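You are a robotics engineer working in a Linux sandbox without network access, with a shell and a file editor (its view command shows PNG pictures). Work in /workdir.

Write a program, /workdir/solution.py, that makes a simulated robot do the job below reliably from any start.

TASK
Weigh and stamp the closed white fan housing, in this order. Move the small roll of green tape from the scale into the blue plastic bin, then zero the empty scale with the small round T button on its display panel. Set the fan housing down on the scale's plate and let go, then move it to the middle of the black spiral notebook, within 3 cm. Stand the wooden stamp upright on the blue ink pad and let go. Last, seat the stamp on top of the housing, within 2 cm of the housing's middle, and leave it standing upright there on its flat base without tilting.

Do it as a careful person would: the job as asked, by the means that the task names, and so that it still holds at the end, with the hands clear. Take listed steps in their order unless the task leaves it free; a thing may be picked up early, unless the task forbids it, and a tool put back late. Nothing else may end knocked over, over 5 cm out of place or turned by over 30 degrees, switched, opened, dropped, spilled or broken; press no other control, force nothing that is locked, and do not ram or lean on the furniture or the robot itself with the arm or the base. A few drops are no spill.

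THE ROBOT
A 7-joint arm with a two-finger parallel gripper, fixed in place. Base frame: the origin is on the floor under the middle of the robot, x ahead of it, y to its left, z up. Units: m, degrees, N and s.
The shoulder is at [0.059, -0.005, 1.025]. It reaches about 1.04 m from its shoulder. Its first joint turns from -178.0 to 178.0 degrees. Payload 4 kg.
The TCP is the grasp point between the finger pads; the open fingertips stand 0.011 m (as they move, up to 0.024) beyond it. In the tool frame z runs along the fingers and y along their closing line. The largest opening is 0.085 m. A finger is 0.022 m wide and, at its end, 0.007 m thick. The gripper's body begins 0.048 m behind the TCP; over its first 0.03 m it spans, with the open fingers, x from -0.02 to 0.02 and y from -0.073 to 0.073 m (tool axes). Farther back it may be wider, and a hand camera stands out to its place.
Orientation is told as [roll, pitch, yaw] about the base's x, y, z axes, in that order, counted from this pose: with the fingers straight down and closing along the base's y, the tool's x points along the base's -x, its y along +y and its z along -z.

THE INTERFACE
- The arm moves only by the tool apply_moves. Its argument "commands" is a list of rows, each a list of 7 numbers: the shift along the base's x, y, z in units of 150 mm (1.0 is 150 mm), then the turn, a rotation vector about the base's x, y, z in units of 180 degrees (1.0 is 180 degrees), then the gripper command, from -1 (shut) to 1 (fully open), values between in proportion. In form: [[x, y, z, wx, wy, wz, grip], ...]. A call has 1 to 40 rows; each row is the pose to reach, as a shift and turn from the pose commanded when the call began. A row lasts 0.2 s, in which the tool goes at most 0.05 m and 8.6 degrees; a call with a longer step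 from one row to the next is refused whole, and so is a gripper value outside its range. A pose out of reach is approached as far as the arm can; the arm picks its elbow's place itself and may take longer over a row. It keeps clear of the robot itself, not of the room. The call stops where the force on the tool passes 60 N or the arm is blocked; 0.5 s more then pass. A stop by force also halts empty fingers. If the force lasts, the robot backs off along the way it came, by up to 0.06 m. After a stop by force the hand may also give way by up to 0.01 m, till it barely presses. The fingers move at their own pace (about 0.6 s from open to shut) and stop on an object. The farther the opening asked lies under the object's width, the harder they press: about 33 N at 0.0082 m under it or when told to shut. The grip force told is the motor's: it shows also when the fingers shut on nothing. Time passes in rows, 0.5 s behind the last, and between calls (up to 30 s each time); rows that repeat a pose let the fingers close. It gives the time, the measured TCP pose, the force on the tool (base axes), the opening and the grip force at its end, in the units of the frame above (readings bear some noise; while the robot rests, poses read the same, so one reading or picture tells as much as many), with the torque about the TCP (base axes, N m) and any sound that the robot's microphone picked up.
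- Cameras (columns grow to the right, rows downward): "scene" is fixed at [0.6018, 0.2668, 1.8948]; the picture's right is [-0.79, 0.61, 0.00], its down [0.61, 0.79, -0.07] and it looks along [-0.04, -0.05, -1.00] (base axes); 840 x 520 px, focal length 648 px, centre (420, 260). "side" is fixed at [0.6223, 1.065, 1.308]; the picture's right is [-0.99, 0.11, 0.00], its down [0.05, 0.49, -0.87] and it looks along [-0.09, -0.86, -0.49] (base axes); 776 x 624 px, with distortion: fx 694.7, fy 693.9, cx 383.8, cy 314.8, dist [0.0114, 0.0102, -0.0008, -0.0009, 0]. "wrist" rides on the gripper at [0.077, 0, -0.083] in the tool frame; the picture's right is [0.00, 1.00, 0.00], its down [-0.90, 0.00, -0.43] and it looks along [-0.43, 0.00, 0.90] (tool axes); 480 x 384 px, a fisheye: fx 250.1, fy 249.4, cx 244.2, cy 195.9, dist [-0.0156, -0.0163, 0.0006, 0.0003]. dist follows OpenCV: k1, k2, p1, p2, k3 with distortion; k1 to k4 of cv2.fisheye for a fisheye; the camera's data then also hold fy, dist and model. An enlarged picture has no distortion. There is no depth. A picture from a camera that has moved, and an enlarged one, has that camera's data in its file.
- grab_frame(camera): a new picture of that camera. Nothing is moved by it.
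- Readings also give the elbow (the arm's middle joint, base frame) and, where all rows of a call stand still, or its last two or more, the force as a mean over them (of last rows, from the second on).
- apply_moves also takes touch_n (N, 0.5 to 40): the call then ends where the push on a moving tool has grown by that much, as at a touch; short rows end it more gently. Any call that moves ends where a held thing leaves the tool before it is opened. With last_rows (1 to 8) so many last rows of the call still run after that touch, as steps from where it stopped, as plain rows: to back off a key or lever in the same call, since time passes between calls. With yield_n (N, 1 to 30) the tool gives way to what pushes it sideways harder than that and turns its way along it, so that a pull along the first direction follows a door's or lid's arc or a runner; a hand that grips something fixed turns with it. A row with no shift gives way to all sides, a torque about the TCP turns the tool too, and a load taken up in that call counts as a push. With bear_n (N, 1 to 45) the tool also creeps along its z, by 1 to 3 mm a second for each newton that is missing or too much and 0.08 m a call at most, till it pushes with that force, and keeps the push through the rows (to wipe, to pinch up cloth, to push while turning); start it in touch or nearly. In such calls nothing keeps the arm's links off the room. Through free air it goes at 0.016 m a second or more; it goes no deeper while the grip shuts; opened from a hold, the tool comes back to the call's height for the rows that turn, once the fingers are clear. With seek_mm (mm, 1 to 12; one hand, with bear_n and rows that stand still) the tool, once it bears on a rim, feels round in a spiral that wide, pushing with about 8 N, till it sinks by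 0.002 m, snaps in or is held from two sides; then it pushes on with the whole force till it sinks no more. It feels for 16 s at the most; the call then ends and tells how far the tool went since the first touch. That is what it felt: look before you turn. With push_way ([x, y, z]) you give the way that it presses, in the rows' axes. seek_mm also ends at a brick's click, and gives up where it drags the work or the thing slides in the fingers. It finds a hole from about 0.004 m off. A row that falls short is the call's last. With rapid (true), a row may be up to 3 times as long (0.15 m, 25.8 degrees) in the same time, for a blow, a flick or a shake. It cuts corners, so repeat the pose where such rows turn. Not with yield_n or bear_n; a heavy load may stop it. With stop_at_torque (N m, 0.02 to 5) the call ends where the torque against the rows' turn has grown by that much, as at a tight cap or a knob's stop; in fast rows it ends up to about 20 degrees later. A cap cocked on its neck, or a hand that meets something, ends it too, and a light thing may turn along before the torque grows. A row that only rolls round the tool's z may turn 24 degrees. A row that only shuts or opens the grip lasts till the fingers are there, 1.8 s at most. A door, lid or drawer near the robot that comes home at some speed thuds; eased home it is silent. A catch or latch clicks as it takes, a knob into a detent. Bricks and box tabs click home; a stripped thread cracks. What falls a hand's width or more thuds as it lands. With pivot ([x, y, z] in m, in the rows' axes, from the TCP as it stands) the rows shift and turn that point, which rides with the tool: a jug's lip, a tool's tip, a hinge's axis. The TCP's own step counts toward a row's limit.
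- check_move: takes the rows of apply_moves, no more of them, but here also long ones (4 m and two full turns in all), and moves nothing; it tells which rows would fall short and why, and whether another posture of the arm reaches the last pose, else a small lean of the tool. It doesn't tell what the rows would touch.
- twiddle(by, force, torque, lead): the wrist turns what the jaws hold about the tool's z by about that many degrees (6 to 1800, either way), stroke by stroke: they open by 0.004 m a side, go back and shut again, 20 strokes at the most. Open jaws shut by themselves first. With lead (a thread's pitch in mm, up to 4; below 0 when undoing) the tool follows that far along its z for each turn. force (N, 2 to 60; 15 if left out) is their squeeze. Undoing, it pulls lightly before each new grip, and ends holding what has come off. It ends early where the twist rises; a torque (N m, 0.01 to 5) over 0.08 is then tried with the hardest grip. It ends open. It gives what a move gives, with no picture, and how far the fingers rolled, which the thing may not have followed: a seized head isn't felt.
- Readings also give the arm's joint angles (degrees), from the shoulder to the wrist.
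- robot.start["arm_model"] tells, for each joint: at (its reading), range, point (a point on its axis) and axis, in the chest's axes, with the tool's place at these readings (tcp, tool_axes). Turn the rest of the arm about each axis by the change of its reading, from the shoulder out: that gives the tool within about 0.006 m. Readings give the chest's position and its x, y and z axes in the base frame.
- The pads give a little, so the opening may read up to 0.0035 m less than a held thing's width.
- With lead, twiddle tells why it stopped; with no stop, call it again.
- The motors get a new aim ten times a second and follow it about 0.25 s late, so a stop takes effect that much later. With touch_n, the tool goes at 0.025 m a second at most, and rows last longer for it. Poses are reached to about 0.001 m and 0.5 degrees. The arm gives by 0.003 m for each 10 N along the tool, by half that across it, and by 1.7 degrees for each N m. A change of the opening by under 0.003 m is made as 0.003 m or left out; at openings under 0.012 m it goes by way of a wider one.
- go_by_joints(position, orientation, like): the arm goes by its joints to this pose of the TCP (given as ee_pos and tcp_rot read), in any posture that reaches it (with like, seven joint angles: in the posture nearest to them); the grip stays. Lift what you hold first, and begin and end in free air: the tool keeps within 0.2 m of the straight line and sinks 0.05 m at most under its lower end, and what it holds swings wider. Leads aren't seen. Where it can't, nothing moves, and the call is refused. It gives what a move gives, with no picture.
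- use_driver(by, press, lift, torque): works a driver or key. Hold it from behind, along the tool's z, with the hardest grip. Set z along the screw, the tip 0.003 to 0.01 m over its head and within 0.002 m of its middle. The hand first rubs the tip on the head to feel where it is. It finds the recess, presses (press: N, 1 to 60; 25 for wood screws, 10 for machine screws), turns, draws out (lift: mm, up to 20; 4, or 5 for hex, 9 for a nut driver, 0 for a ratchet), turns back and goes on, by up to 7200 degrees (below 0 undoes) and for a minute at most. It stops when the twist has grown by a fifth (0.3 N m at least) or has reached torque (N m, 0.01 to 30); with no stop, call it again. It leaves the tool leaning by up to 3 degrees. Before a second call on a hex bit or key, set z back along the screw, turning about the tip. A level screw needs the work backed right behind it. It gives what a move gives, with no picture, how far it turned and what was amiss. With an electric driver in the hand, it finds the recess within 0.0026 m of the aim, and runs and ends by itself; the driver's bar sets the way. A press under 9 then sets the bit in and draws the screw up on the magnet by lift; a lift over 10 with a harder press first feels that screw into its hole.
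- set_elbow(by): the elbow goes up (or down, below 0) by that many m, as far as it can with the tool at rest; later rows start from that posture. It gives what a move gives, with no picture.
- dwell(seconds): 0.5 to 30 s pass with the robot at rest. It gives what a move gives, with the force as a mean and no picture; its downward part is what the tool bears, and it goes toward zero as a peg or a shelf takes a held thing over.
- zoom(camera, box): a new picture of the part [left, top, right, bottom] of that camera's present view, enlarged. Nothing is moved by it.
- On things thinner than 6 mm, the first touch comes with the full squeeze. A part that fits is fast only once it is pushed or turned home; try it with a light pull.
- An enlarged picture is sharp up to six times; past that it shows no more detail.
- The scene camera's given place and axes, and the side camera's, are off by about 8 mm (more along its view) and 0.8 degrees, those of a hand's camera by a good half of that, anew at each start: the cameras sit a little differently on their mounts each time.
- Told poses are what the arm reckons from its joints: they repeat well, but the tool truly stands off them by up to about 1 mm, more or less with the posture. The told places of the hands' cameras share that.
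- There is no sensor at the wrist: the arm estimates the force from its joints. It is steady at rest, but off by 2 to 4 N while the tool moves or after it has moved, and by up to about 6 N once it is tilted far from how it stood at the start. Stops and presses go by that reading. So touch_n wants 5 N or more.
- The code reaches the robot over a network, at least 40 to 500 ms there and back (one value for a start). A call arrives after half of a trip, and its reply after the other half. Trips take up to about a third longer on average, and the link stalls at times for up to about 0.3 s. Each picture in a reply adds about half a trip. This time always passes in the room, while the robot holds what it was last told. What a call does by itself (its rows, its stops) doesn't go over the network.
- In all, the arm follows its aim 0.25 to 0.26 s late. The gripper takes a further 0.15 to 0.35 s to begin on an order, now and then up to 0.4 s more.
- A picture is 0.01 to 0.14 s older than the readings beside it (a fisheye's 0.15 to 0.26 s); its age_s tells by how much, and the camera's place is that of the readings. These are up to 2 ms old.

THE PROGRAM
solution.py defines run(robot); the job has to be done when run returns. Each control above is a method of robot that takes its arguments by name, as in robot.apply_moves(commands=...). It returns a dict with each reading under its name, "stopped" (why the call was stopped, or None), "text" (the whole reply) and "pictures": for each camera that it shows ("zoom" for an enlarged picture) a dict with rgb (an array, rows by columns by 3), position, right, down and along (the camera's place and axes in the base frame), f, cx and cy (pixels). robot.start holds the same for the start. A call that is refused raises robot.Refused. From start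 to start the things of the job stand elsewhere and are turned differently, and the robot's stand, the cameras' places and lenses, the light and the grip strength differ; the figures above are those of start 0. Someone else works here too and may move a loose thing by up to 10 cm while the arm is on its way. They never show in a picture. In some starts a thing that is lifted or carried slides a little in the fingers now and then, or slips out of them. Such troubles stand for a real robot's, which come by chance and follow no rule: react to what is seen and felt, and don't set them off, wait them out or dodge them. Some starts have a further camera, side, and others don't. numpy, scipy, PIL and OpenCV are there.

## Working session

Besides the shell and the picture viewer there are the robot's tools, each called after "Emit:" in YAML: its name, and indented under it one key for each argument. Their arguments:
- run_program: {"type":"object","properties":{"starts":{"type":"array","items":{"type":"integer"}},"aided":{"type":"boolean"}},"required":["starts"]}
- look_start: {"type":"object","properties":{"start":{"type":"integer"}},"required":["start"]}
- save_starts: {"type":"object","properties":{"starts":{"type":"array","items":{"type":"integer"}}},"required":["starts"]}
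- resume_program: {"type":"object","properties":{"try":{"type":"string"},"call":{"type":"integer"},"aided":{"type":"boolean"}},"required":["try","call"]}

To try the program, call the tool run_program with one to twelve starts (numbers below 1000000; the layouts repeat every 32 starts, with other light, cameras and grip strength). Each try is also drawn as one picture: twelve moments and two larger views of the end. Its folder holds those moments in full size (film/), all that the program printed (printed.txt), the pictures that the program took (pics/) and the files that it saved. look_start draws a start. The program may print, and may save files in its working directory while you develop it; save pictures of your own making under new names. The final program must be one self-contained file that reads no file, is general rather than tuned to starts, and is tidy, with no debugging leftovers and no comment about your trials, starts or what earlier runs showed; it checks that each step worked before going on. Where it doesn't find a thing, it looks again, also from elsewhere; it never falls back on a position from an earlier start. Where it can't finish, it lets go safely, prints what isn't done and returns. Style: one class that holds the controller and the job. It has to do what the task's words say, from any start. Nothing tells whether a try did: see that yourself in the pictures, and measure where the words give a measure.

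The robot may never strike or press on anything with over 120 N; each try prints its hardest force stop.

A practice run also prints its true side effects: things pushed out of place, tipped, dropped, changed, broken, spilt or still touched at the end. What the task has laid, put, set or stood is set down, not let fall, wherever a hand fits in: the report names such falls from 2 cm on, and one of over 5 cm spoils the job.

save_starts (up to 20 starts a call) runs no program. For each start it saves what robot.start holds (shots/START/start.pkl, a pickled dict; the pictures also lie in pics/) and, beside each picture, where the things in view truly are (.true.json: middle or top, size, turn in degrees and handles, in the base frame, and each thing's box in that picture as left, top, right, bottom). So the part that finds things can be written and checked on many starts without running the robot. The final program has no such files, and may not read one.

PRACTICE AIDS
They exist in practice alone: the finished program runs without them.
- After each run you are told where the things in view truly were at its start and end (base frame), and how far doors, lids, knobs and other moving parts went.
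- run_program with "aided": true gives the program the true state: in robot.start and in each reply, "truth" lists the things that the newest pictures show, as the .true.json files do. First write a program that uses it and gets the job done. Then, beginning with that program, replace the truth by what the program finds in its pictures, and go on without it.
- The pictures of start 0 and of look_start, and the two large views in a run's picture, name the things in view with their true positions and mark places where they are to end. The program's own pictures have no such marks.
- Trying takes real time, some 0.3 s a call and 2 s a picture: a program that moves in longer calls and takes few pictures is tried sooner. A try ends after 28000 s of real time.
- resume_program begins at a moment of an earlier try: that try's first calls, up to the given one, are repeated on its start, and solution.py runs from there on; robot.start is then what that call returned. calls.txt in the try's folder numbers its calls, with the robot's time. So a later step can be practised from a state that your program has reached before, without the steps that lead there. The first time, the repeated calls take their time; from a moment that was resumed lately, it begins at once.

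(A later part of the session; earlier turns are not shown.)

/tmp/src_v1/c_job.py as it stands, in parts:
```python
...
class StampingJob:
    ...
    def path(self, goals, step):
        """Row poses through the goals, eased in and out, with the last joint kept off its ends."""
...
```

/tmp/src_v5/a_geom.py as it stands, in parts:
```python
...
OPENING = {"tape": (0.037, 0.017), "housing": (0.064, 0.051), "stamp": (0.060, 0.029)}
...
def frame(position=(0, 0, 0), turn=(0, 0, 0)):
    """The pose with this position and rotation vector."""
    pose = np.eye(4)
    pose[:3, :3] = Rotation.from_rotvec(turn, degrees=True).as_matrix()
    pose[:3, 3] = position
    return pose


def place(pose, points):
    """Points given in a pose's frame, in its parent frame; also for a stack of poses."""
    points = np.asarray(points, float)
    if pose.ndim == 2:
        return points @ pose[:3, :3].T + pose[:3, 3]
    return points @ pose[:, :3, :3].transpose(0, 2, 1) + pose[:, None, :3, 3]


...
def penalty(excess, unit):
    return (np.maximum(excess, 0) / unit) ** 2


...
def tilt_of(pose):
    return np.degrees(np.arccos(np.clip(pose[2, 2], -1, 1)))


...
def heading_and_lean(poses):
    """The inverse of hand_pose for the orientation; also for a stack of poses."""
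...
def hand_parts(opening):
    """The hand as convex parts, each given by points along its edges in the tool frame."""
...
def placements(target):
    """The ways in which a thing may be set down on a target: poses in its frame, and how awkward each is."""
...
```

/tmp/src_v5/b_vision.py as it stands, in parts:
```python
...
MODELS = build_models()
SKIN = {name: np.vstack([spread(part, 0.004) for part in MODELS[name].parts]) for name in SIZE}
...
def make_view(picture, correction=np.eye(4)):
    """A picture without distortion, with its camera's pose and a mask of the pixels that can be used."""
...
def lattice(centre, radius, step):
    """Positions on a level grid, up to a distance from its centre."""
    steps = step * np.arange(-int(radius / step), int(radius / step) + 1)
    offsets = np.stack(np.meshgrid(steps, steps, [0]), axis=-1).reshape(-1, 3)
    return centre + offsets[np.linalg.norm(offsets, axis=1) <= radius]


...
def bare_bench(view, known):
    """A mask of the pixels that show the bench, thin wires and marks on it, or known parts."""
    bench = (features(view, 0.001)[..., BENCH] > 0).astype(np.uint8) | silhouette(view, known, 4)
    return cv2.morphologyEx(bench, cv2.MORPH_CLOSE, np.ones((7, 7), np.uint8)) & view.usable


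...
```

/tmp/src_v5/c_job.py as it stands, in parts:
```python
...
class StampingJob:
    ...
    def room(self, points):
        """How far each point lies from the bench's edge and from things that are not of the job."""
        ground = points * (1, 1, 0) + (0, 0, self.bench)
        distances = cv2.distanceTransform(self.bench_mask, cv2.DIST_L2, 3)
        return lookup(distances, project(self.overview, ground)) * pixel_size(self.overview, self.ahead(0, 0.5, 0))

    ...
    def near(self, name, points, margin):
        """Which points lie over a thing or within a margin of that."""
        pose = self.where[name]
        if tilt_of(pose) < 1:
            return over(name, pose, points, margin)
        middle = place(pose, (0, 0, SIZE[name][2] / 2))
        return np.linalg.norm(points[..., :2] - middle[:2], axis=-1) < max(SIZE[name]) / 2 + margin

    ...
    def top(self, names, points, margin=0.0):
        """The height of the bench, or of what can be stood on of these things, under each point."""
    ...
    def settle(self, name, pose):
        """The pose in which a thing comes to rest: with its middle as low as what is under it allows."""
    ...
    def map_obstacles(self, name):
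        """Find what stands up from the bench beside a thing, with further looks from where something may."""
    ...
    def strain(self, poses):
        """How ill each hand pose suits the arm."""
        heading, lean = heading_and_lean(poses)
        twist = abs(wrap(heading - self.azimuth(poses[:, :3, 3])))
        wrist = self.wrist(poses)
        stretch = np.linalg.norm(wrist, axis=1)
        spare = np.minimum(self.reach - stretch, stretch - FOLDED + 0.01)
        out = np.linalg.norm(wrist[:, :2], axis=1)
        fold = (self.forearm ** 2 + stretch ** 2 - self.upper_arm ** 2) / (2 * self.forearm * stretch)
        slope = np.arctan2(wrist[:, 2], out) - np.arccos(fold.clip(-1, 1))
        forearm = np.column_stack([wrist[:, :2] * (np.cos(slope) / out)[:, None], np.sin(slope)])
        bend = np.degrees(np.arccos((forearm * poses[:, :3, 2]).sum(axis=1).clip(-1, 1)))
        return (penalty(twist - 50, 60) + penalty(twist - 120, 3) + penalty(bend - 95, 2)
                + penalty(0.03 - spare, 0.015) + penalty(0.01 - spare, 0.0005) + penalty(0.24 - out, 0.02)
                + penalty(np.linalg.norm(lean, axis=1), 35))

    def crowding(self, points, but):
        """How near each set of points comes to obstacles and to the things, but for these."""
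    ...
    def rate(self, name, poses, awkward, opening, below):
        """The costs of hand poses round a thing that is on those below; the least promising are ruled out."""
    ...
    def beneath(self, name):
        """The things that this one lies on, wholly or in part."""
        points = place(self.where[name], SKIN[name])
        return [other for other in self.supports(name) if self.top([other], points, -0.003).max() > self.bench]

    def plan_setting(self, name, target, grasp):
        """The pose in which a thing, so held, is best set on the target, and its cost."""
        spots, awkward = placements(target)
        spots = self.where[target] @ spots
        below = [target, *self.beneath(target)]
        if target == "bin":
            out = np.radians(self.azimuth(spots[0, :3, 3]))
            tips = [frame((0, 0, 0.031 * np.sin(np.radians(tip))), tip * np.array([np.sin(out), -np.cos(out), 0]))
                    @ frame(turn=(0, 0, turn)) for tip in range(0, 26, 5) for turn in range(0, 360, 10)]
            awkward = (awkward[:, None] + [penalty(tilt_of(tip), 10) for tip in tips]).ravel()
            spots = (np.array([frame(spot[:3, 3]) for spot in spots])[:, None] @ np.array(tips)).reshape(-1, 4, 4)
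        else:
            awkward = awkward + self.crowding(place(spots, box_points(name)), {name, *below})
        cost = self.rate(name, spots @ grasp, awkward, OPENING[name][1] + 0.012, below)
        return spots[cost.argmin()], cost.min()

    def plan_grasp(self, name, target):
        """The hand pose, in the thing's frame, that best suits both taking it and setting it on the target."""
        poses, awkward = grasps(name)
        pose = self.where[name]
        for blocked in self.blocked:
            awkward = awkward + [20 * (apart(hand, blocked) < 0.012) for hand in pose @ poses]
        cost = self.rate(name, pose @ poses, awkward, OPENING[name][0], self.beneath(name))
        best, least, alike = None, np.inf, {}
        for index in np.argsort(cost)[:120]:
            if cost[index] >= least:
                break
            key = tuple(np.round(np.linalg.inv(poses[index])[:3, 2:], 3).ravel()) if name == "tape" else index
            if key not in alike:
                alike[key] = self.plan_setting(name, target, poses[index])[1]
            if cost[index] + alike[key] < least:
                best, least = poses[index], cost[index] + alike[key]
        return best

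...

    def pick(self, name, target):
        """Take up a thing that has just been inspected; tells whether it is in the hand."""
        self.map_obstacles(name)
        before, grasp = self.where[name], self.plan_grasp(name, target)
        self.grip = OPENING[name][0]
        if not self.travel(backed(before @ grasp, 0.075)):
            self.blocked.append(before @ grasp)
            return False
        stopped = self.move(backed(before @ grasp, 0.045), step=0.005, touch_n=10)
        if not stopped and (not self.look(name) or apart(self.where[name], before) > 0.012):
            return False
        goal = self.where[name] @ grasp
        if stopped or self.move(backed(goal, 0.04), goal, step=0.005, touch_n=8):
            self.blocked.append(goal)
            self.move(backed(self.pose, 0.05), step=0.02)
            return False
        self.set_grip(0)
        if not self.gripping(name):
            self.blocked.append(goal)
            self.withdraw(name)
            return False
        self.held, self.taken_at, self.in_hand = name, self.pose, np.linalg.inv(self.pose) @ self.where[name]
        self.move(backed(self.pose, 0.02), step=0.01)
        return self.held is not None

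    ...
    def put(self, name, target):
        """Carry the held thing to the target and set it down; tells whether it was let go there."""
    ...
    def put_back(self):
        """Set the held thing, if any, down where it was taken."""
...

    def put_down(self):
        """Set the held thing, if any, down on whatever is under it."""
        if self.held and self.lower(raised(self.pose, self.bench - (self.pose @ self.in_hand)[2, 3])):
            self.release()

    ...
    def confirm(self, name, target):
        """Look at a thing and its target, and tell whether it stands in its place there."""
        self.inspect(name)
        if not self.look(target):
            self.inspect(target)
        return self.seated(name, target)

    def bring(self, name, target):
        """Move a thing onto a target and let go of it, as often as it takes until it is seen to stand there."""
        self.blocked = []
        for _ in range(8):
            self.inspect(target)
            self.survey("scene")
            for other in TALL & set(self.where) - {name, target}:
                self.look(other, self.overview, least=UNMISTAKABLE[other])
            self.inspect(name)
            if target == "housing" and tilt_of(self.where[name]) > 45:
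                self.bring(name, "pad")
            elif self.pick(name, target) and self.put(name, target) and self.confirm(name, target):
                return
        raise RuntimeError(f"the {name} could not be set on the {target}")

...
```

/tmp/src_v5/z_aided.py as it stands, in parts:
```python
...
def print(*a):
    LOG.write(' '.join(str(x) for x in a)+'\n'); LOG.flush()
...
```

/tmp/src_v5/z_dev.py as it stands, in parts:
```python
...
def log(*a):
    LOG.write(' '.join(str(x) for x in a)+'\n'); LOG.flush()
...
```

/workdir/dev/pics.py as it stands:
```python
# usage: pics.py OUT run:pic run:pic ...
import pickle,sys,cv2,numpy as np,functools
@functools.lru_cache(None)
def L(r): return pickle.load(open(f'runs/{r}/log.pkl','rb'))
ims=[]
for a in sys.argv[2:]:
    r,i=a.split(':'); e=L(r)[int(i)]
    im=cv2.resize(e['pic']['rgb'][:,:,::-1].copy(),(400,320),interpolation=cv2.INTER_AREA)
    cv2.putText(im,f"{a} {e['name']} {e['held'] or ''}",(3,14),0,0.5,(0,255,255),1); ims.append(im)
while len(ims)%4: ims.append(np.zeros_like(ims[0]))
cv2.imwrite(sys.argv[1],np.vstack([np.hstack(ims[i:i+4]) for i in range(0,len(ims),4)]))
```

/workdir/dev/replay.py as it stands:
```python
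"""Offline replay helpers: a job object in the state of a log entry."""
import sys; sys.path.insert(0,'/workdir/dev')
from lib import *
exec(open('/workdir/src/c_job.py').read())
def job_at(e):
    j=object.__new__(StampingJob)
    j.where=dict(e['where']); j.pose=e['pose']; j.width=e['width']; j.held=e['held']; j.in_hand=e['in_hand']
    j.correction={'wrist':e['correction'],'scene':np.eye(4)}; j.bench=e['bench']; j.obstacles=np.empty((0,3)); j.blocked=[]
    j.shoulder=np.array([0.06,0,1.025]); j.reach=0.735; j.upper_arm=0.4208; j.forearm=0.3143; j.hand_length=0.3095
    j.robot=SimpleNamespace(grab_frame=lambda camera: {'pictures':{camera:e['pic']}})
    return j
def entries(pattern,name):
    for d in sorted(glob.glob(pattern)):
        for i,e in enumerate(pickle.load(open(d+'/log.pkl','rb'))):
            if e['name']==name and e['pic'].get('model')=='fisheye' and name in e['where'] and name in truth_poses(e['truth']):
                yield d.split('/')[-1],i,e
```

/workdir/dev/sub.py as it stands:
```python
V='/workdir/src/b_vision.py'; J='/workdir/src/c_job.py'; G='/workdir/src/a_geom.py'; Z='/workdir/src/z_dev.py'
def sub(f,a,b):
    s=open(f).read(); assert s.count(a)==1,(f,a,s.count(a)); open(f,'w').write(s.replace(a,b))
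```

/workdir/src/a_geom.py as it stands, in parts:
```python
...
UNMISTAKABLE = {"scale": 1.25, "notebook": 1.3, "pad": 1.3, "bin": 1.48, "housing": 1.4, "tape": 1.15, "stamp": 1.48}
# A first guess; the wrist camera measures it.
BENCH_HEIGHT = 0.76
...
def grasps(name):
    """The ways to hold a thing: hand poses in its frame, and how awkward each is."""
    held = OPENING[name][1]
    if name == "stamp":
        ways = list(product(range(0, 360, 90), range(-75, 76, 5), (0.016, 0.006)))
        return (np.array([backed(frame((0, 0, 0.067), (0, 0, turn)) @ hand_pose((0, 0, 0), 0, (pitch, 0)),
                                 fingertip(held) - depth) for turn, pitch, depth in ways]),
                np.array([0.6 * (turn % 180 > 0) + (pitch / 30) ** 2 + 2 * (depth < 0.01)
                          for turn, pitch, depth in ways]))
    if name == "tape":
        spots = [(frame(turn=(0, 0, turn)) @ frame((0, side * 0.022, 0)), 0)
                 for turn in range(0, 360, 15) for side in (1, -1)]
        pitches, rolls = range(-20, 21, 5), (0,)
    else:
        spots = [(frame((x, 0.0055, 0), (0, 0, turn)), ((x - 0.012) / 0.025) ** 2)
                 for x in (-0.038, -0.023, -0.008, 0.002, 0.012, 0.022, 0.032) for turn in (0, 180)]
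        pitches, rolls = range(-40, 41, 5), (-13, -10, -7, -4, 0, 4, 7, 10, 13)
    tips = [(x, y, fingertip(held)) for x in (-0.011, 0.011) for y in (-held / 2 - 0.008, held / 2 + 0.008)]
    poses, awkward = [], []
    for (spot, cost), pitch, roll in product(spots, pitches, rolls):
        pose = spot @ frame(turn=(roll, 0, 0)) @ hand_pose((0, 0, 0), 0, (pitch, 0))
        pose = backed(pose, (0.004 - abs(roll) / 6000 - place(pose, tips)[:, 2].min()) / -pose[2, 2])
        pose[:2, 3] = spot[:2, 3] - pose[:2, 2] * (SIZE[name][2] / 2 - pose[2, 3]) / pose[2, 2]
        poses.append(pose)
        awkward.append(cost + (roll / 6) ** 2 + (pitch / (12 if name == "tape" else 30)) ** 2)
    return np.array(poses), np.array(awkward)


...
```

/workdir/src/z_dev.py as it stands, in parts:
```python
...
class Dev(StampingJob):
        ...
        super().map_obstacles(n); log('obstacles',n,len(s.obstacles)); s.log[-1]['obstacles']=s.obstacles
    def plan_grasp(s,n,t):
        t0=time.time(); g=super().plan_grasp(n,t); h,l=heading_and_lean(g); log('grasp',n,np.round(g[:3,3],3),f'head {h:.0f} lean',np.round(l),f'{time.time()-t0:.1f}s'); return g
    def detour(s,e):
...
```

```bash
cd /workdir && sed -n '/BRING tape/,/pick tape True/p' runs/020_start126/dev.txt | cut -c1-220 | head -30; echo ------; awk '/^DROP stamp/{c++} c==1' runs/025_start166/dev.txt | grep -v "^ [ 0-9-]*\." | cut -c1-230 | head -40;  echo ------; awk '/^DROP stamp/{c++} c==2' runs/025_start165/dev.txt | cut -c1-230 | grep -A14 "^grasp" | head -24; python dev/pics.py /tmp/m.png 020_start126:4 020_start126:5 025_start165:60 025_start165:61 025_start166:47 025_start166:57 025_start166:67 025_start160:9
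```

```text
BRING tape bin
  #7 t=48.6 n=10  ee=[0.3353, 0.4716, 0.9207] err=[0.2 0.1 0.6] w=0.0851 F=[0.7, 0.9, 0.1] j=[52, 38, -14, 76, 10, 66, -7]  
find bin pic3 [1.47 0.8  0.9  0.11] 0.4s at [0.3343 0.4977 0.7601] yaw 139 tilt 0 d=18.9 ERR [ 0.7 -0.4  0.1] truetilt 0
  #10 t=52.4 n=10  ee=[0.5694, 0.4682, 0.9188] err=[ 0.3 -0.4 -1. ] w=0.0851 F=[-0.9, 0.7, 0.2] j=[40, 58, -8, 37, 8, 81, -3]  
find tape pic5 [1.86 0.3  0.31 0.22] 0.2s at [0.5651 0.4939 0.7768] yaw -4 tilt 0 d=44.1 ERR [ 1.1 -0.1 -0.7] truetilt 0
obstacles tape 0
grasp tape [-0.021  0.006  0.028] head 75 lean [0. 0.] 0.8s
  #12 t=56.2 n=9  ee=[0.5441, 0.5017, 0.8807] err=[-0.3  0.5  0.5] w=0.0372 F=[-1.0, 1.5, -0.2] j=[44, 66, -12, 26, 11, 89, 22]  
  #13 t=59.1 n=11 {'touch_n': 10} ee=[0.5442, 0.5008, 0.8502] err=[-0.2 -0.4 -0. ] w=0.0372 F=[-0.5, 1.2, 1.1] j=[43, 67, -12, 30, 11, 84, 22]  
find tape pic6 [1.86 0.32 0.38 1.86] 0.2s at [0.5648 0.4936 0.7774] yaw -4 tilt 0 d=0.7 ERR [ 0.8 -0.4 -0.1] truetilt 0
  #15 t=63.0 n=13 {'touch_n': 8} ee=[0.5443, 0.5007, 0.806] err=[ 0.3 -0.1  0.2] w=0.0372 F=[-0.4, 1.2, 0.9] j=[43, 68, -12, 34, 11, 78, 22]  
  #16 t=64.7 n=2  ee=[0.5444, 0.5007, 0.8063] err=[0.1 0.  0.3] w=0.0168 F=[-0.4, 1.6, 1.2] j=[43, 68, -12, 34, 11, 78, 22]  
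  #17 t=66.7 n=7  ee=[0.5439, 0.501, 0.8256] err=[-0.5  0.3 -0.7] w=0.0168 F=[0.5, -0.4, -1.3] j=[43, 67, -12, 33, 11, 80, 22]  
pick tape True
------
DROP stamp at [ 0.467 -0.054  0.805] height 0.045 tilt 0
LANDED [('rubber stamp', [0.425, 0.012, 0.778], 98, -116.0)]
put stamp PUTFAIL
  #120 t=271.0 n=12  ee=[0.4418, -0.086, 0.9197] err=[-0.1  0.8 -0.2] w=0.0852 F=[-0.1, -0.3, -1.9] j=[8, 21, 28, 109, -12, 53, 13]  
find pad pic44 [1.55 1.4  0.66 1.55] 0.4s at [ 0.4757 -0.0939  0.7599] yaw 40 tilt 0 d=0.8 ERR [ 0.7  1.1 -0.1] truetilt 0
find bin pic45 [1.84 1.84 1.13 1.84] 0.2s at [0.8128 0.1937 0.7599] yaw 179 tilt 0 d=0.0 ERR [ 0.8  0.7 -0.1] truetilt 0
  #123 t=273.5 n=5  ee=[0.4407, -0.0822, 0.9339] err=[ 0.2 -0.3 -0. ] w=0.0852 F=[-1.3, -0.9, -0.9] j=[9, 19, 28, 107, -10, 56, 11]  
find stamp pic46 [ 0.84  0.81  0.79  0.84  0.53  1.46  1.68  0.61  0.23  0.8   1.    1.52
obstacles stamp 0
grasp stamp [0.    0.006 0.084] head 90 lean [-20.  -0.] 0.0s
  #126 t=281.3 n=18  ee=[0.316, 0.0844, 0.7898] err=[0.3 0.1 0.6] w=0.06 F=[-1.7, -2.6, -0.6] j=[106, 81, 12, 140, -109, -47, -38]  
  #127 t=284.4 n=13 {'touch_n': 10} ee=[0.3452, 0.0796, 0.7827] err=[-0.3 -0.1 -0.4] w=0.06 F=[-3.3, -1.8, -2.0] j=[103, 84, 17, 140, -101, -45, -42]  
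find stamp pic48 [0.72 0.64 0.58 0.7  0.59 0.59 1.28 1.71 0.91 0.78 0.4  0.85 1.34 1.7
  #129 t=290.3 n=19 {'touch_n': 8} ee=[0.3991, 0.08, 0.7822] err=[-0.6 -0.2  0. ] w=0.06 F=[-2.2, -2.3, -2.7] j=[94, 83, 24, 140, -85, -44, -48]  
  #130 t=291.8 n=2  ee=[0.3999, 0.0803, 0.7824] err=[0.8 0.3 0.2] w=0.0 F=[-2.0, -2.9, -2.9] j=[94, 83, 24, 140, -85, -44, -48]  
  #131 t=293.4 n=2  ee=[0.3999, 0.0804, 0.7824] err=[0.  0.1 0. ] w=0.0604 F=[-2.0, -2.8, -3.0] j=[94, 83, 24, 140, -85, -44, -48]  
  #132 t=295.5 n=8  ee=[0.3776, 0.1142, 0.8293] err=[-0.2 -0.4 -0.4] w=0.0604 F=[-2.5, -4.2, -4.2] j=[99, 71, 24, 140, -98, -46, -30]  
pick stamp PICKFAIL
  #133 t=299.9 n=17  ee=[0.4412, -0.0861, 0.9199] err=[-0.4  0.1 -0. ] w=0.0852 F=[-0.6, -0.1, -0.8] j=[27, 26, 55, 109, -25, 58, 27]  
find pad pic49 [1.61 1.47 0.94 1.61] 0.4s at [ 0.4761 -0.0946  0.7599] yaw 40 tilt 0 d=0.8 ERR [ 1.1  0.4 -0.1] truetilt 0
find bin pic50 [1.84 1.84 1.13 1.84] 0.4s at [0.8128 0.1937 0.7599] yaw 179 tilt 0 d=0.0 ERR [ 0.8  0.7 -0.1] truetilt 0
  #136 t=303.3 n=9  ee=[0.4415, -0.0863, 1.0401] err=[ 0.3 -0.2  0.2] w=0.0852 F=[-0.6, -0.8, -2.9] j=[33, 17, 61, 95, -16, 76, 18]  
  #137 t=306.7 JOINTS ee=[0.4694, -0.0927, 1.0598] j=[-13, 15, 1, 86, 0, 79, 0] 
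  #138 t=309.1 n=9  ee=[0.4238, -0.0051, 0.9445] err=[-0.   0.1  0.1] w=0.0852 F=[-0.1, -0.9, 1.2] j=[-5, 14, -5, 110, 1, 55, -1]  
find stamp pic51 [1.04 0.74 1.05 1.05 1.04 0.59 1.51 1.69 0.56 0.43 0.6  0.65 1.6  1.69
obstacles stamp 0
grasp stamp [0.    0.008 0.069] head 90 lean [-75.  -0.] 0.0s
  #141 t=313.4 n=10  ee=[0.4113, 0.0416, 0.8522] err=[-0.6 -0.2 -0.3] w=0.0604 F=[-1.6, -1.3, -1.0] j=[28, 17, 16, 140, 40, 6, -79]  
  #142 t=316.6 n=13 {'touch_n': 10} ee=[0.4242, 0.0393, 0.8251] err=[0.1 0.3 0.5] w=0.0604 F=[-0.8, -1.4, 0.0] j=[32, 24, 24, 140, 41, -2, -79]  
find stamp pic53 [1.08 1.08 0.82 0.55 0.74 0.86 1.57 1.59 0.82 0.53 0.57 0.66 1.54 1.67
  #144 t=321.6 n=21 {'touch_n': 8} ee=[0.433, 0.0343, 0.8017] err=[-2.9  1.6 17.1] w=0.0604 F=[-0.7, -0.9, -2.1] j=[33, 30, 28, 140, 39, -8, -78] STOP stopped in row 17: the force on the tool changed by as much as was asked; the c
  #145 t=323.5 n=7  ee=[0.4148, 0.0381, 0.8487] err=[-0.4  0.1  0.4] w=0.0604 F=[0.3, -1.3, -3.6] j=[28, 18, 18, 140, 39, 5, -78]  
pick stamp PICKFAIL
  #146 t=326.3 n=9  ee=[0.4418, -0.0866, 0.9193] err=[-0.2  0.2 -0.6] w=0.0852 F=[-1.0, 0.4, -1.0] j=[-32, 22, -25, 107, 11, 53, -11]  
find pad pic54 [1.64 1.47 0.94 1.64] 0.4s at [ 0.476  -0.0946  0.7599] yaw 40 tilt 0 d=0.1 ERR [ 1.   0.4 -0.1] truetilt 0
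find bin pic55 [1.84 1.84 1.13 1.84] 0.3s at [0.8128 0.1938 0.7599] yaw 179 tilt 0 d=0.0 ERR [ 0.8  0.8 -0.1] truetilt 0
  #149 t=329.3 n=7  ee=[0.4238, -0.005, 0.9437] err=[-0.2  0.4 -0.2] w=0.0852 F=[0.2, -1.2, -1.3] j=[-25, 17, -30, 110, 10, 56, -11]  
find stamp pic56 [0.96 0.81 1.01 0.6  1.03 1.04 1.49 1.67 0.55 0.66 0.54 0.43 1.6  1.66
obstacles stamp 0
grasp stamp [0.    0.008 0.069] head 90 lean [-75.  -0.] 0.1s
------
grasp stamp [ 0.008 -0.     0.069] head 180 lean [75.  0.] 0.0s
  #155 t=367.5 n=12  ee=[0.4488, 0.4271, 0.8427] err=[ 0.2 -0.5  0.7] w=0.0605 F=[-0.4, 2.3, -1.1] j=[56, 77, 15, 16, -1, 116, 26]  
  #156 t=371.1 n=15 {'touch_n': 10} ee=[0.4547, 0.4262, 0.8166] err=[0.  0.2 0. ] w=0.0605 F=[-1.2, 1.2, -1.4] j=[55, 79, 15, 16, 0, 114, 25]  
find stamp pic61 [1.27 0.98 0.61 0.87 0.63 0.79 0.83 0.8  1.21 1.2  0.74 0.75 1.14 0.87
 0.88 0.84 1.71 1.72 1.06 0.96 1.23 1.19 1.32 1.36 1.07 1.72 0.93 1.28
 1.69] 1.5s at [0.4538 0.3677 0.7922] yaw 79 tilt 107 d=3.7 ERR [-0.3 -3.2 -1. ] truetilt 107
  #158 t=377.6 n=20 {'touch_n': 8} ee=[0.4632, 0.4201, 0.7822] err=[-0.5  0.5  2.8] w=0.0607 F=[-2.1, 1.1, 4.7] j=[54, 83, 15, 12, -1, 114, 25]  
  #159 t=379.1 n=2  ee=[0.4619, 0.4228, 0.7861] err=[-1.3  2.7  3.9] w=0.0288 F=[-4.6, 3.4, 10.2] j=[54, 82, 15, 14, -1, 113, 25]  
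  #160 t=381.2 n=7  ee=[0.46, 0.4213, 0.7963] err=[ 2.1 -2.8 -6.8] w=0.0288 F=[0.4, 2.7, -0.7] j=[54, 81, 15, 14, -1, 114, 25]  
pick stamp True
detour [[0.46, 0.42, 72.92], [0.45, 0.41, 72.01], [0.42, 0.27, 96.71], [0.46, 0.13, 65.78], [0.46, -0.01, 49.85], [0.46, -0.04, 37.39]] 0.3s
  #161 t=388.4 n=27  ee=[0.4567, -0.0452, 0.8579] err=[ 0.  -0.5 -0.5] w=0.0288 F=[0.0, 1.9, 0.2] j=[-101, 94, -67, 135, -59, -2, 169]  
track stamp True 8.8 tilt 8
find pad pic62 [0.15 0.27 0.   0.  ] 0.2s NOTFOUND
detour [[0.46, -0.05, 37.39], [0.46, -0.04, 41.27], [0.46, -0.01, 53.61], [0.45, -0.01, 40.17], [0.44, -0.02, -3.27], [0.44, -0.04, -6.3]] 0.2s
--
grasp stamp [0.    0.    0.075] head 180 lean [-0. -0.] 0.1s
  #180 t=440.4 n=10  ee=[0.4725, -0.043, 0.9223] err=[ 0.2  0.7 -0.7] w=0.0605 F=[-0.8, 0.3, 0.8] j=[-14, 23, -11, 103, 5, 55, 37]  
  #181 t=443.1 n=10 {'touch_n': 10} ee=[0.472, -0.0441, 0.894] err=[-0.3 -0.4  1. ] w=0.0605 F=[-0.8, 0.6, 1.2] j=[-14, 25, -10, 106, 6, 50, 36]  
find stamp pic69 [1.78 1.38 1.19 0.97 0.98 1.05 1.05 1.04 1.01 0.82 0.85 0.92 0.99 0.91
 0.92 1.16 1.13 1.14 1.11 0.93 0.89 1.25 1.27 1.26 1.12 1.   0.91 1.78] 1.2s at [ 0.4716 -0.0434  0.7733] yaw -144 tilt 0 d=0.8 ERR [ 1.6  0.6 -1.2] truetilt 0
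  #183 t=448.0 n=14 {'touch_n': 8} ee=[0.472, -0.0433, 0.848] err=[ 0.4  0.1 -0.1] w=0.0605 F=[-0.1, 0.3, 0.7] j=[-13, 30, -9, 109, 7, 42, 35]  
  #184 t=450.2 n=2  ee=[0.4722, -0.0435, 0.8483] err=[ 0.2 -0.2  0.3] w=0.0297 F=[1.4, 2.6, 3.1] j=[-13, 30, -10, 109, 7, 42, 36]  
  #185 t=452.3 n=7  ee=[0.4719, -0.0435, 0.8677] err=[-0.2  0.1 -0.6] w=0.0297 F=[-0.2, -0.1, -1.2] j=[-14, 28, -10, 108, 6, 45, 36]  
```

View /tmp/m.png

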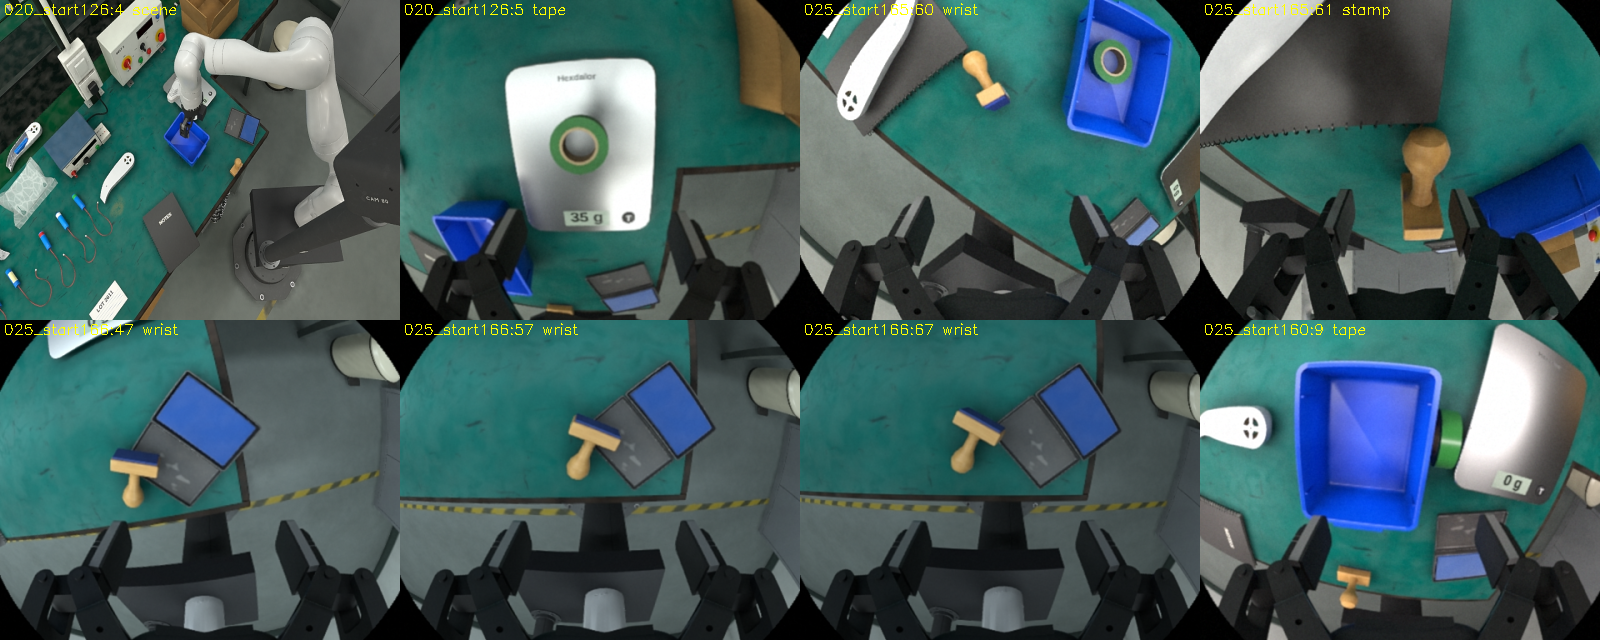

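```bash
cd /workdir && cat > /tmp/e.py <<'E'
exec(open('dev/sub.py').read())
sub(G,'range(-75, 76, 5), (0.016, 0.006)','range(-125, 126, 5), (0.016, 0.006)')
sub(G,'''# A first guess; the wrist''','''# The costs from which a plan is not carried out: in general, and for standing a fallen thing up in one go.
IMPOSSIBLE, TOO_AWKWARD = 3000, 25
# A first guess; the wrist''')
sub(J,'''        heading, lean = heading_and_lean(poses)
        twist =''','''        heading, lean = heading_and_lean(poses)
        lean = np.linalg.norm(lean, axis=1)
        twist =''')
sub(J,'''                + penalty(np.linalg.norm(lean, axis=1), 35))''','''                + penalty(lean, 35) + penalty(lean - 76, 0.1))''')
sub(J,'''    def plan_setting(self, name, target, grasp):
        """The pose in which a thing, so held, is best set on the target, and its cost."""
        spots, awkward = placements(target)
        spots = self.where[target] @ spots
        below = [target, *self.beneath(target)]
        if target == "bin":
''','''    def turned_spots(self, name):
        """Poses on the bench for a fallen thing, a quarter turn from how it lies, and how awkward each is."""
        pose = self.where[name]
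        points = place(pose, SKIN[name])
        foot = np.append(points.mean(axis=0)[:2], points[:, 2].min())
        turn = np.copysign(90, np.cross(pose[:3, 2], self.shoulder - foot)[2])
        places = lattice((*foot[:2], self.bench), 0.2, 0.02)
        out = np.linalg.norm(places - self.shoulder, axis=1)
        return (np.array([frame(spot, (0, 0, turn)) @ frame(-foot) @ pose for spot in places]),
                penalty(np.linalg.norm(places - foot, axis=1), 0.15) + penalty(abs(out - 0.57), 0.1)
                + penalty(0.08 - self.room(places), 0.01))

    def plan_setting(self, name, target, grasp):
        """The pose in which a thing, so held, is best set on the target, and its cost."""
        if target == "bench":
            (spots, awkward), below = self.turned_spots(name), []
        else:
            (spots, awkward), below = placements(target), [target, *self.beneath(target)]
            spots = self.where[target] @ spots
        if target == "bin":
''')
sub(J,'''    def plan_grasp(self, name, target):
        """The hand pose, in the thing's frame, that best suits both taking it and setting it on the target."""
''','''    def plan_grasp(self, name, target, limit=IMPOSSIBLE):
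        """The hand pose, in the thing's frame, that best suits taking it and setting it on the target, or None."""
''')
sub(J,'best, least, alike = None, np.inf, {}','best, least, alike = None, limit, {}')
sub(J,'''    def pick(self, name, target):
        """Take up a thing that has just been inspected; tells whether it is in the hand."""
        self.map_obstacles(name)
        before, grasp = self.where[name], self.plan_grasp(name, target)
        self.grip = OPENING[name][0]
''','''    def pick(self, name, grasp):
        """Take up a thing that has just been inspected; tells whether it is in the hand."""
        if grasp is None:
            return False
        before, self.grip = self.where[name], OPENING[name][0]
''')
sub(J,'''    def put_down(self):''','''    def turn_round(self, name):
        """Lay a fallen thing down again with a quarter turn, so that the hand can get at its top."""
        grasp = self.plan_grasp(name, "bench")
        if self.pick(name, grasp):
            self.taken_at = self.plan_setting(name, "bench", grasp)[0] @ grasp
            self.put_back()

    def put_down(self):''')
sub(J,'''            if target == "housing" and tilt_of(self.where[name]) > 45:
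                self.bring(name, "pad")
            elif self.pick(name, target) and self.put(name, target) and self.confirm(name, target):
''','''            fallen = tilt_of(self.where[name]) > 45
            if fallen and target == "housing":
                self.bring(name, "pad")
                continue
            self.map_obstacles(name)
            grasp = self.plan_grasp(name, target, TOO_AWKWARD if fallen else IMPOSSIBLE)
            if fallen and grasp is None:
                self.turn_round(name)
            elif self.pick(name, grasp) and self.put(name, target) and self.confirm(name, target):
''')
sub(Z,'''    def plan_grasp(s,n,t):
        t0=time.time(); g=super().plan_grasp(n,t); h,l''','''    def plan_grasp(s,n,t,*a):
        t0=time.time(); g=super().plan_grasp(n,t,*a)
        if g is None: log('grasp',n,t,'NOPLAN FAIL'); return g
        h,l''')
E
python /tmp/e.py; cat > dev/turns.py <<'E'
"""Random fallen stamps in logged scenes: how many quarter turns until it can be stood on the pad?"""
import sys; sys.path.insert(0,'/workdir/dev')
import replay; from replay import *
from multiprocessing import Pool
from collections import Counter
cv2.setNumThreads(1)
def one(d):
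    L=pickle.load(open(d+'/log.pkl','rb')); e=L[-1]; rng=np.random.default_rng(len(d)+int(d[-2:])); out=[]
    j=job_at(e); j.bench_mask=0
    for s in [x for x in L if x['pic'].get('model')!='fisheye']:
        j.overview=make_view(s['pic'],s['correction']); j.bench_mask=j.bench_mask|bare_bench(j.overview,[place(p,q) for n,p in s['where'].items() for q in MODELS[n].parts])
    a,b,c=L[1]['where'].get('stamp',e['where']['pad']),e['where']['pad'],e['where']['housing']
    for k in range(int(sys.argv[1])):
        u=rng.random(); p=(a*u+b*(1-u) if k%3==0 else b*u+c*(1-u))[:3,3]+(*rng.normal(0,0.04,2),0); p[2]=j.bench
        if j.room(p[None])[0]<0.03 or j.near('bin',p[None],0.045)[0] or j.near('housing',p[None],0.04)[0]: continue
        M=MODELS[rng.choice(['stamp on its side at 89','stamp on its end at 106'])]
        j.where['stamp']=j.settle('stamp',frame(p,(0,0,rng.uniform(0,360)))@M.rest); res='never'; info=[]
        for n in range(4):
            t0=time.time(); g=j.plan_grasp('stamp','pad',TOO_AWKWARD)
            if g is not None: res=n; break
            g=j.plan_grasp('stamp','bench')
            if g is None: res='stuck'; break
            spot,cost=j.plan_setting('stamp','bench',g)
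            info.append((np.round(j.where['stamp'][:2,3],2).tolist(),round(float(j.rate('stamp',(j.where['stamp']@g)[None],np.zeros(1),0.06,j.beneath('stamp'))[0])),round(float(cost)),round(float(np.linalg.norm(heading_and_lean(j.where['stamp']@g)[1]))),round(time.time()-t0,1)))
            j.where['stamp']=j.settle('stamp',spot)
        out.append((res,d[5:],info))
    return out
with Pool(2) as P: R=sum(P.map(one,[d for p in sys.argv[2:] for d in sorted(glob.glob(p))],1),[])
print(Counter(r[0] for r in R))
for r in [r for r in R if r[0] not in (0,1)][:14]+[r for r in R if r[0]==1][:8]: print(r)
E
time python dev/turns.py 12 'runs/02[34]*'
```

```text
Counter({0: 126, 1: 56, 2: 4, 'stuck': 4})
(2, '023_start141', [([0.26, 0.34], 1, 2, 27, 0.2), ([0.25, 0.46], 1, 1, 27, 0.2)])
(2, '023_start143', [([0.42, 0.31], 43, 1, 27, 0.1), ([0.4, 0.36], 1136, 2, 15, 0.1)])
(2, '023_start143', [([0.43, 0.26], 9, 3, 22, 0.2), ([0.36, 0.41], 1175, 942, 37, 0.5)])
('stuck', '023_start145', [([0.42, -0.08], 88, 98, 21, 0.2)])
(2, '023_start148', [([0.13, 0.49], 26, 2, 33, 0.2), ([0.21, 0.49], 8, 0, 8, 0.2)])
('stuck', '024_start152', [])
('stuck', '024_start153', [])
('stuck', '024_start158', [])
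(1, '023_start140', [([0.29, 0.47], 0, 1, 22, 0.2)])
(1, '023_start140', [([0.14, 0.53], 1, 2, 27, 0.2)])
(1, '023_start141', [([0.32, 0.39], 1, 1, 27, 0.2)])
(1, '023_start141', [([0.09, 0.55], 7, 774, 34, 1.1)])
(1, '023_start141', [([0.38, 0.59], 37, 1147, 49, 0.9)])
(1, '023_start141', [([0.24, 0.38], 0, 1, 14, 0.2)])
(1, '023_start142', [([0.15, 0.47], 0, 1, 22, 0.2)])
(1, '023_start143', [([0.41, 0.32], 480, 215, 36, 0.2)])
real	0m25.443s
user	0m46.050s
sys	0m2.789s
```

```bash
cd /workdir && cat > /tmp/p.py <<'E'
s=open('dev/turns.py').read()
s=s.replace("            j.where['stamp']=j.settle('stamp',spot)\n","""            if cost>200 or info[-1][1]>200:
                for lab,P,op,bel in (('pick',j.where['stamp']@g,0.06,j.beneath('stamp')),('set',spot@g,0.041,[])):
                    pts=place(P[None],np.vstack(hand_parts(op)))
                    print(d[5:],lab,'tilt',round(tilt_of(j.where['stamp'])),'knob z',np.round(place(P@np.linalg.inv(g),(0,0,0.067))[2]-j.bench,3),bel,'strain',j.strain(P[None]).round(),'sunk',((j.top(bel,pts,0.004)+0.002-pts[...,2]).max()*1000).round(1),'crowd',np.round(j.crowding(pts,{'stamp',*bel}-{'bin'})),'lean',np.round(heading_and_lean(g)[1]),np.round(heading_and_lean(P)[1]))
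            j.where['stamp']=j.settle('stamp',spot)
""").replace("            if g is None: res='stuck'; break","""            if g is None:
                res='stuck'; print('stuck',d[5:],round(tilt_of(j.where['stamp'])),np.round(j.where['stamp'][:3,:3],2).tolist(),j.beneath('stamp')); break""")
exec(s)
E
python /tmp/p.py 12 'runs/02[34]*' | cut -c1-200 | head -60
```

```text
023_start143 pick tilt 102 knob z 0.018 ['pad'] strain [0.] sunk 10.1 crowd [0.] lean [-100.   -0.] [  2. -15.]
023_start143 set tilt 102 knob z 0.014 [] strain [0.] sunk 0.4 crowd [0.] lean [-100.   -0.] [  2. -15.]
023_start143 pick tilt 102 knob z 0.02 ['pad'] strain [2.] sunk 6.4 crowd [19.] lean [-110.    0.] [ -4. -36.]
023_start143 set tilt 102 knob z 0.019 [] strain [1.] sunk 4.4 crowd [0.] lean [-110.    0.] [ -4. -36.]
023_start143 pick tilt 107 knob z 0.016 ['pad'] strain [1.] sunk 10.2 crowd [8.] lean [-110.    0.] [  2. -37.]
023_start143 set tilt 107 knob z 0.014 [] strain [1.] sunk 9.2 crowd [0.] lean [-110.    0.] [  2. -37.]
023_start145 pick tilt 100 knob z 0.029 ['pad'] strain [2.] sunk 6.8 crowd [0.] lean [105.   0.] [-0. 48.]
023_start145 set tilt 100 knob z 0.019 [] strain [4.] sunk 7.6 crowd [4.] lean [105.   0.] [-0. 48.]
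stuck 023_start145 106 [[-0.72, -0.68, -0.13], [-0.1, 0.29, -0.95], [0.68, -0.68, -0.28]] []
stuck 024_start152 108 [[-0.09, 0.33, -0.94], [0.78, 0.61, 0.14], [0.62, -0.72, -0.31]] ['pad']
023_start141 pick tilt 109 knob z 0.027 ['notebook'] strain [1.] sunk -2.5 crowd [6.] lean [-110.    0.] [ 2. 33.]
023_start141 set tilt 109 knob z 0.014 [] strain [1.] sunk 8.3 crowd [0.] lean [-110.    0.] [ 2. 33.]
023_start141 pick tilt 102 knob z 0.03 ['scale'] strain [18.] sunk 1.3 crowd [0.] lean [-110.    0.] [ -1. -49.]
023_start141 set tilt 102 knob z 0.017 [] strain [2.] sunk 10.1 crowd [0.] lean [-110.    0.] [ -1. -49.]
023_start150 pick tilt 113 knob z 0.015 ['pad'] strain [2.] sunk 7.2 crowd [0.] lean [-115.    0.] [ 1. 29.]
023_start150 set tilt 113 knob z 0.014 [] strain [1.] sunk 6.6 crowd [0.] lean [-115.    0.] [ 1. 29.]
024_start150 pick tilt 113 knob z 0.015 ['pad'] strain [2.] sunk 7.2 crowd [0.] lean [-115.    0.] [ 1. 29.]
024_start150 set tilt 113 knob z 0.014 [] strain [1.] sunk 6.6 crowd [0.] lean [-115.    0.] [ 1. 29.]
stuck 024_start153 106 [[-0.24, 0.15, -0.96], [0.68, 0.73, -0.06], [0.69, -0.67, -0.28]] ['pad']
024_start155 pick tilt 98 knob z 0.022 ['notebook'] strain [2.] sunk 11.6 crowd [0.] lean [105.   0.] [ 1. 53.]
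024_start155 set tilt 98 knob z 0.02 [] strain [4.] sunk 8.1 crowd [0.] lean [105.   0.] [ 1. 53.]
stuck 024_start158 111 [[-0.7, -0.32, -0.64], [0.32, 0.66, -0.68], [0.64, -0.68, -0.36]] ['pad']
Counter({0: 126, 1: 56, 2: 4, 'stuck': 4})
(2, '023_start141', [([0.26, 0.34], 1, 2, 27, 0.3), ([0.25, 0.46], 1, 1, 27, 0.2)])
(2, '023_start143', [([0.42, 0.31], 43, 1, 27, 0.1), ([0.4, 0.36], 1136, 2, 15, 0.1)])
(2, '023_start143', [([0.43, 0.26], 9, 3, 22, 0.2), ([0.36, 0.41], 1175, 942, 37, 0.4)])
('stuck', '023_start145', [([0.42, -0.08], 88, 98, 21, 0.2)])
(2, '023_start148', [([0.13, 0.49], 26, 2, 33, 0.1), ([0.21, 0.49], 8, 0, 8, 0.2)])
('stuck', '024_start152', [])
('stuck', '024_start153', [])
('stuck', '024_start158', [])
(1, '023_start140', [([0.29, 0.47], 0, 1, 22, 0.2)])
(1, '023_start140', [([0.14, 0.53], 1, 2, 27, 0.2)])
(1, '023_start141', [([0.32, 0.39], 1, 1, 27, 0.2)])
(1, '023_start141', [([0.09, 0.55], 7, 774, 34, 1.1)])
(1, '023_start141', [([0.38, 0.59], 37, 1147, 49, 0.8)])
(1, '023_start141', [([0.24, 0.38], 0, 1, 14, 0.2)])
(1, '023_start142', [([0.15, 0.47], 0, 1, 22, 0.2)])
(1, '023_start143', [([0.41, 0.32], 480, 215, 36, 0.2)])
```

```bash
cd /workdir && cat > /tmp/e.py <<'E'
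exec(open('dev/sub.py').read())
sub(G,'product(range(0, 360, 90), range(-125, 126, 5), (0.016, 0.006))','product(range(0, 360, 15), range(-125, 126, 5), (0.016, 0.006))')
sub(G,'0.6 * (turn % 180 > 0) + (pitch / 30) ** 2','0.6 * (turn % 180 > 0) + 2 * (turn % 90 > 0) + (pitch / 30) ** 2')
E
python /tmp/e.py; time python /tmp/p.py 12 'runs/02[34]*' | cut -c1-200 | head -60
```

```text
Counter({0: 139, 1: 50, 2: 1})
(2, '023_start141', [([0.26, 0.34], 1, 2, 27, 0.8), ([0.25, 0.46], 1, 1, 27, 0.7)])
(1, '023_start140', [([0.29, 0.47], 0, 1, 22, 0.6)])
(1, '023_start140', [([0.14, 0.53], 1, 2, 27, 0.6)])
(1, '023_start141', [([0.32, 0.39], 1, 1, 27, 0.7)])
(1, '023_start141', [([0.09, 0.55], 32, 1, 24, 1.8)])
(1, '023_start141', [([0.24, 0.38], 0, 1, 14, 0.7)])
(1, '023_start142', [([0.15, 0.47], 0, 1, 22, 0.5)])
(1, '023_start143', [([0.41, 0.32], 8, 0, 8, 0.7)])
(1, '023_start143', [([0.43, 0.26], 9, 3, 22, 0.5)])
real	0m49.907s
user	1m31.120s
sys	0m6.342s
```

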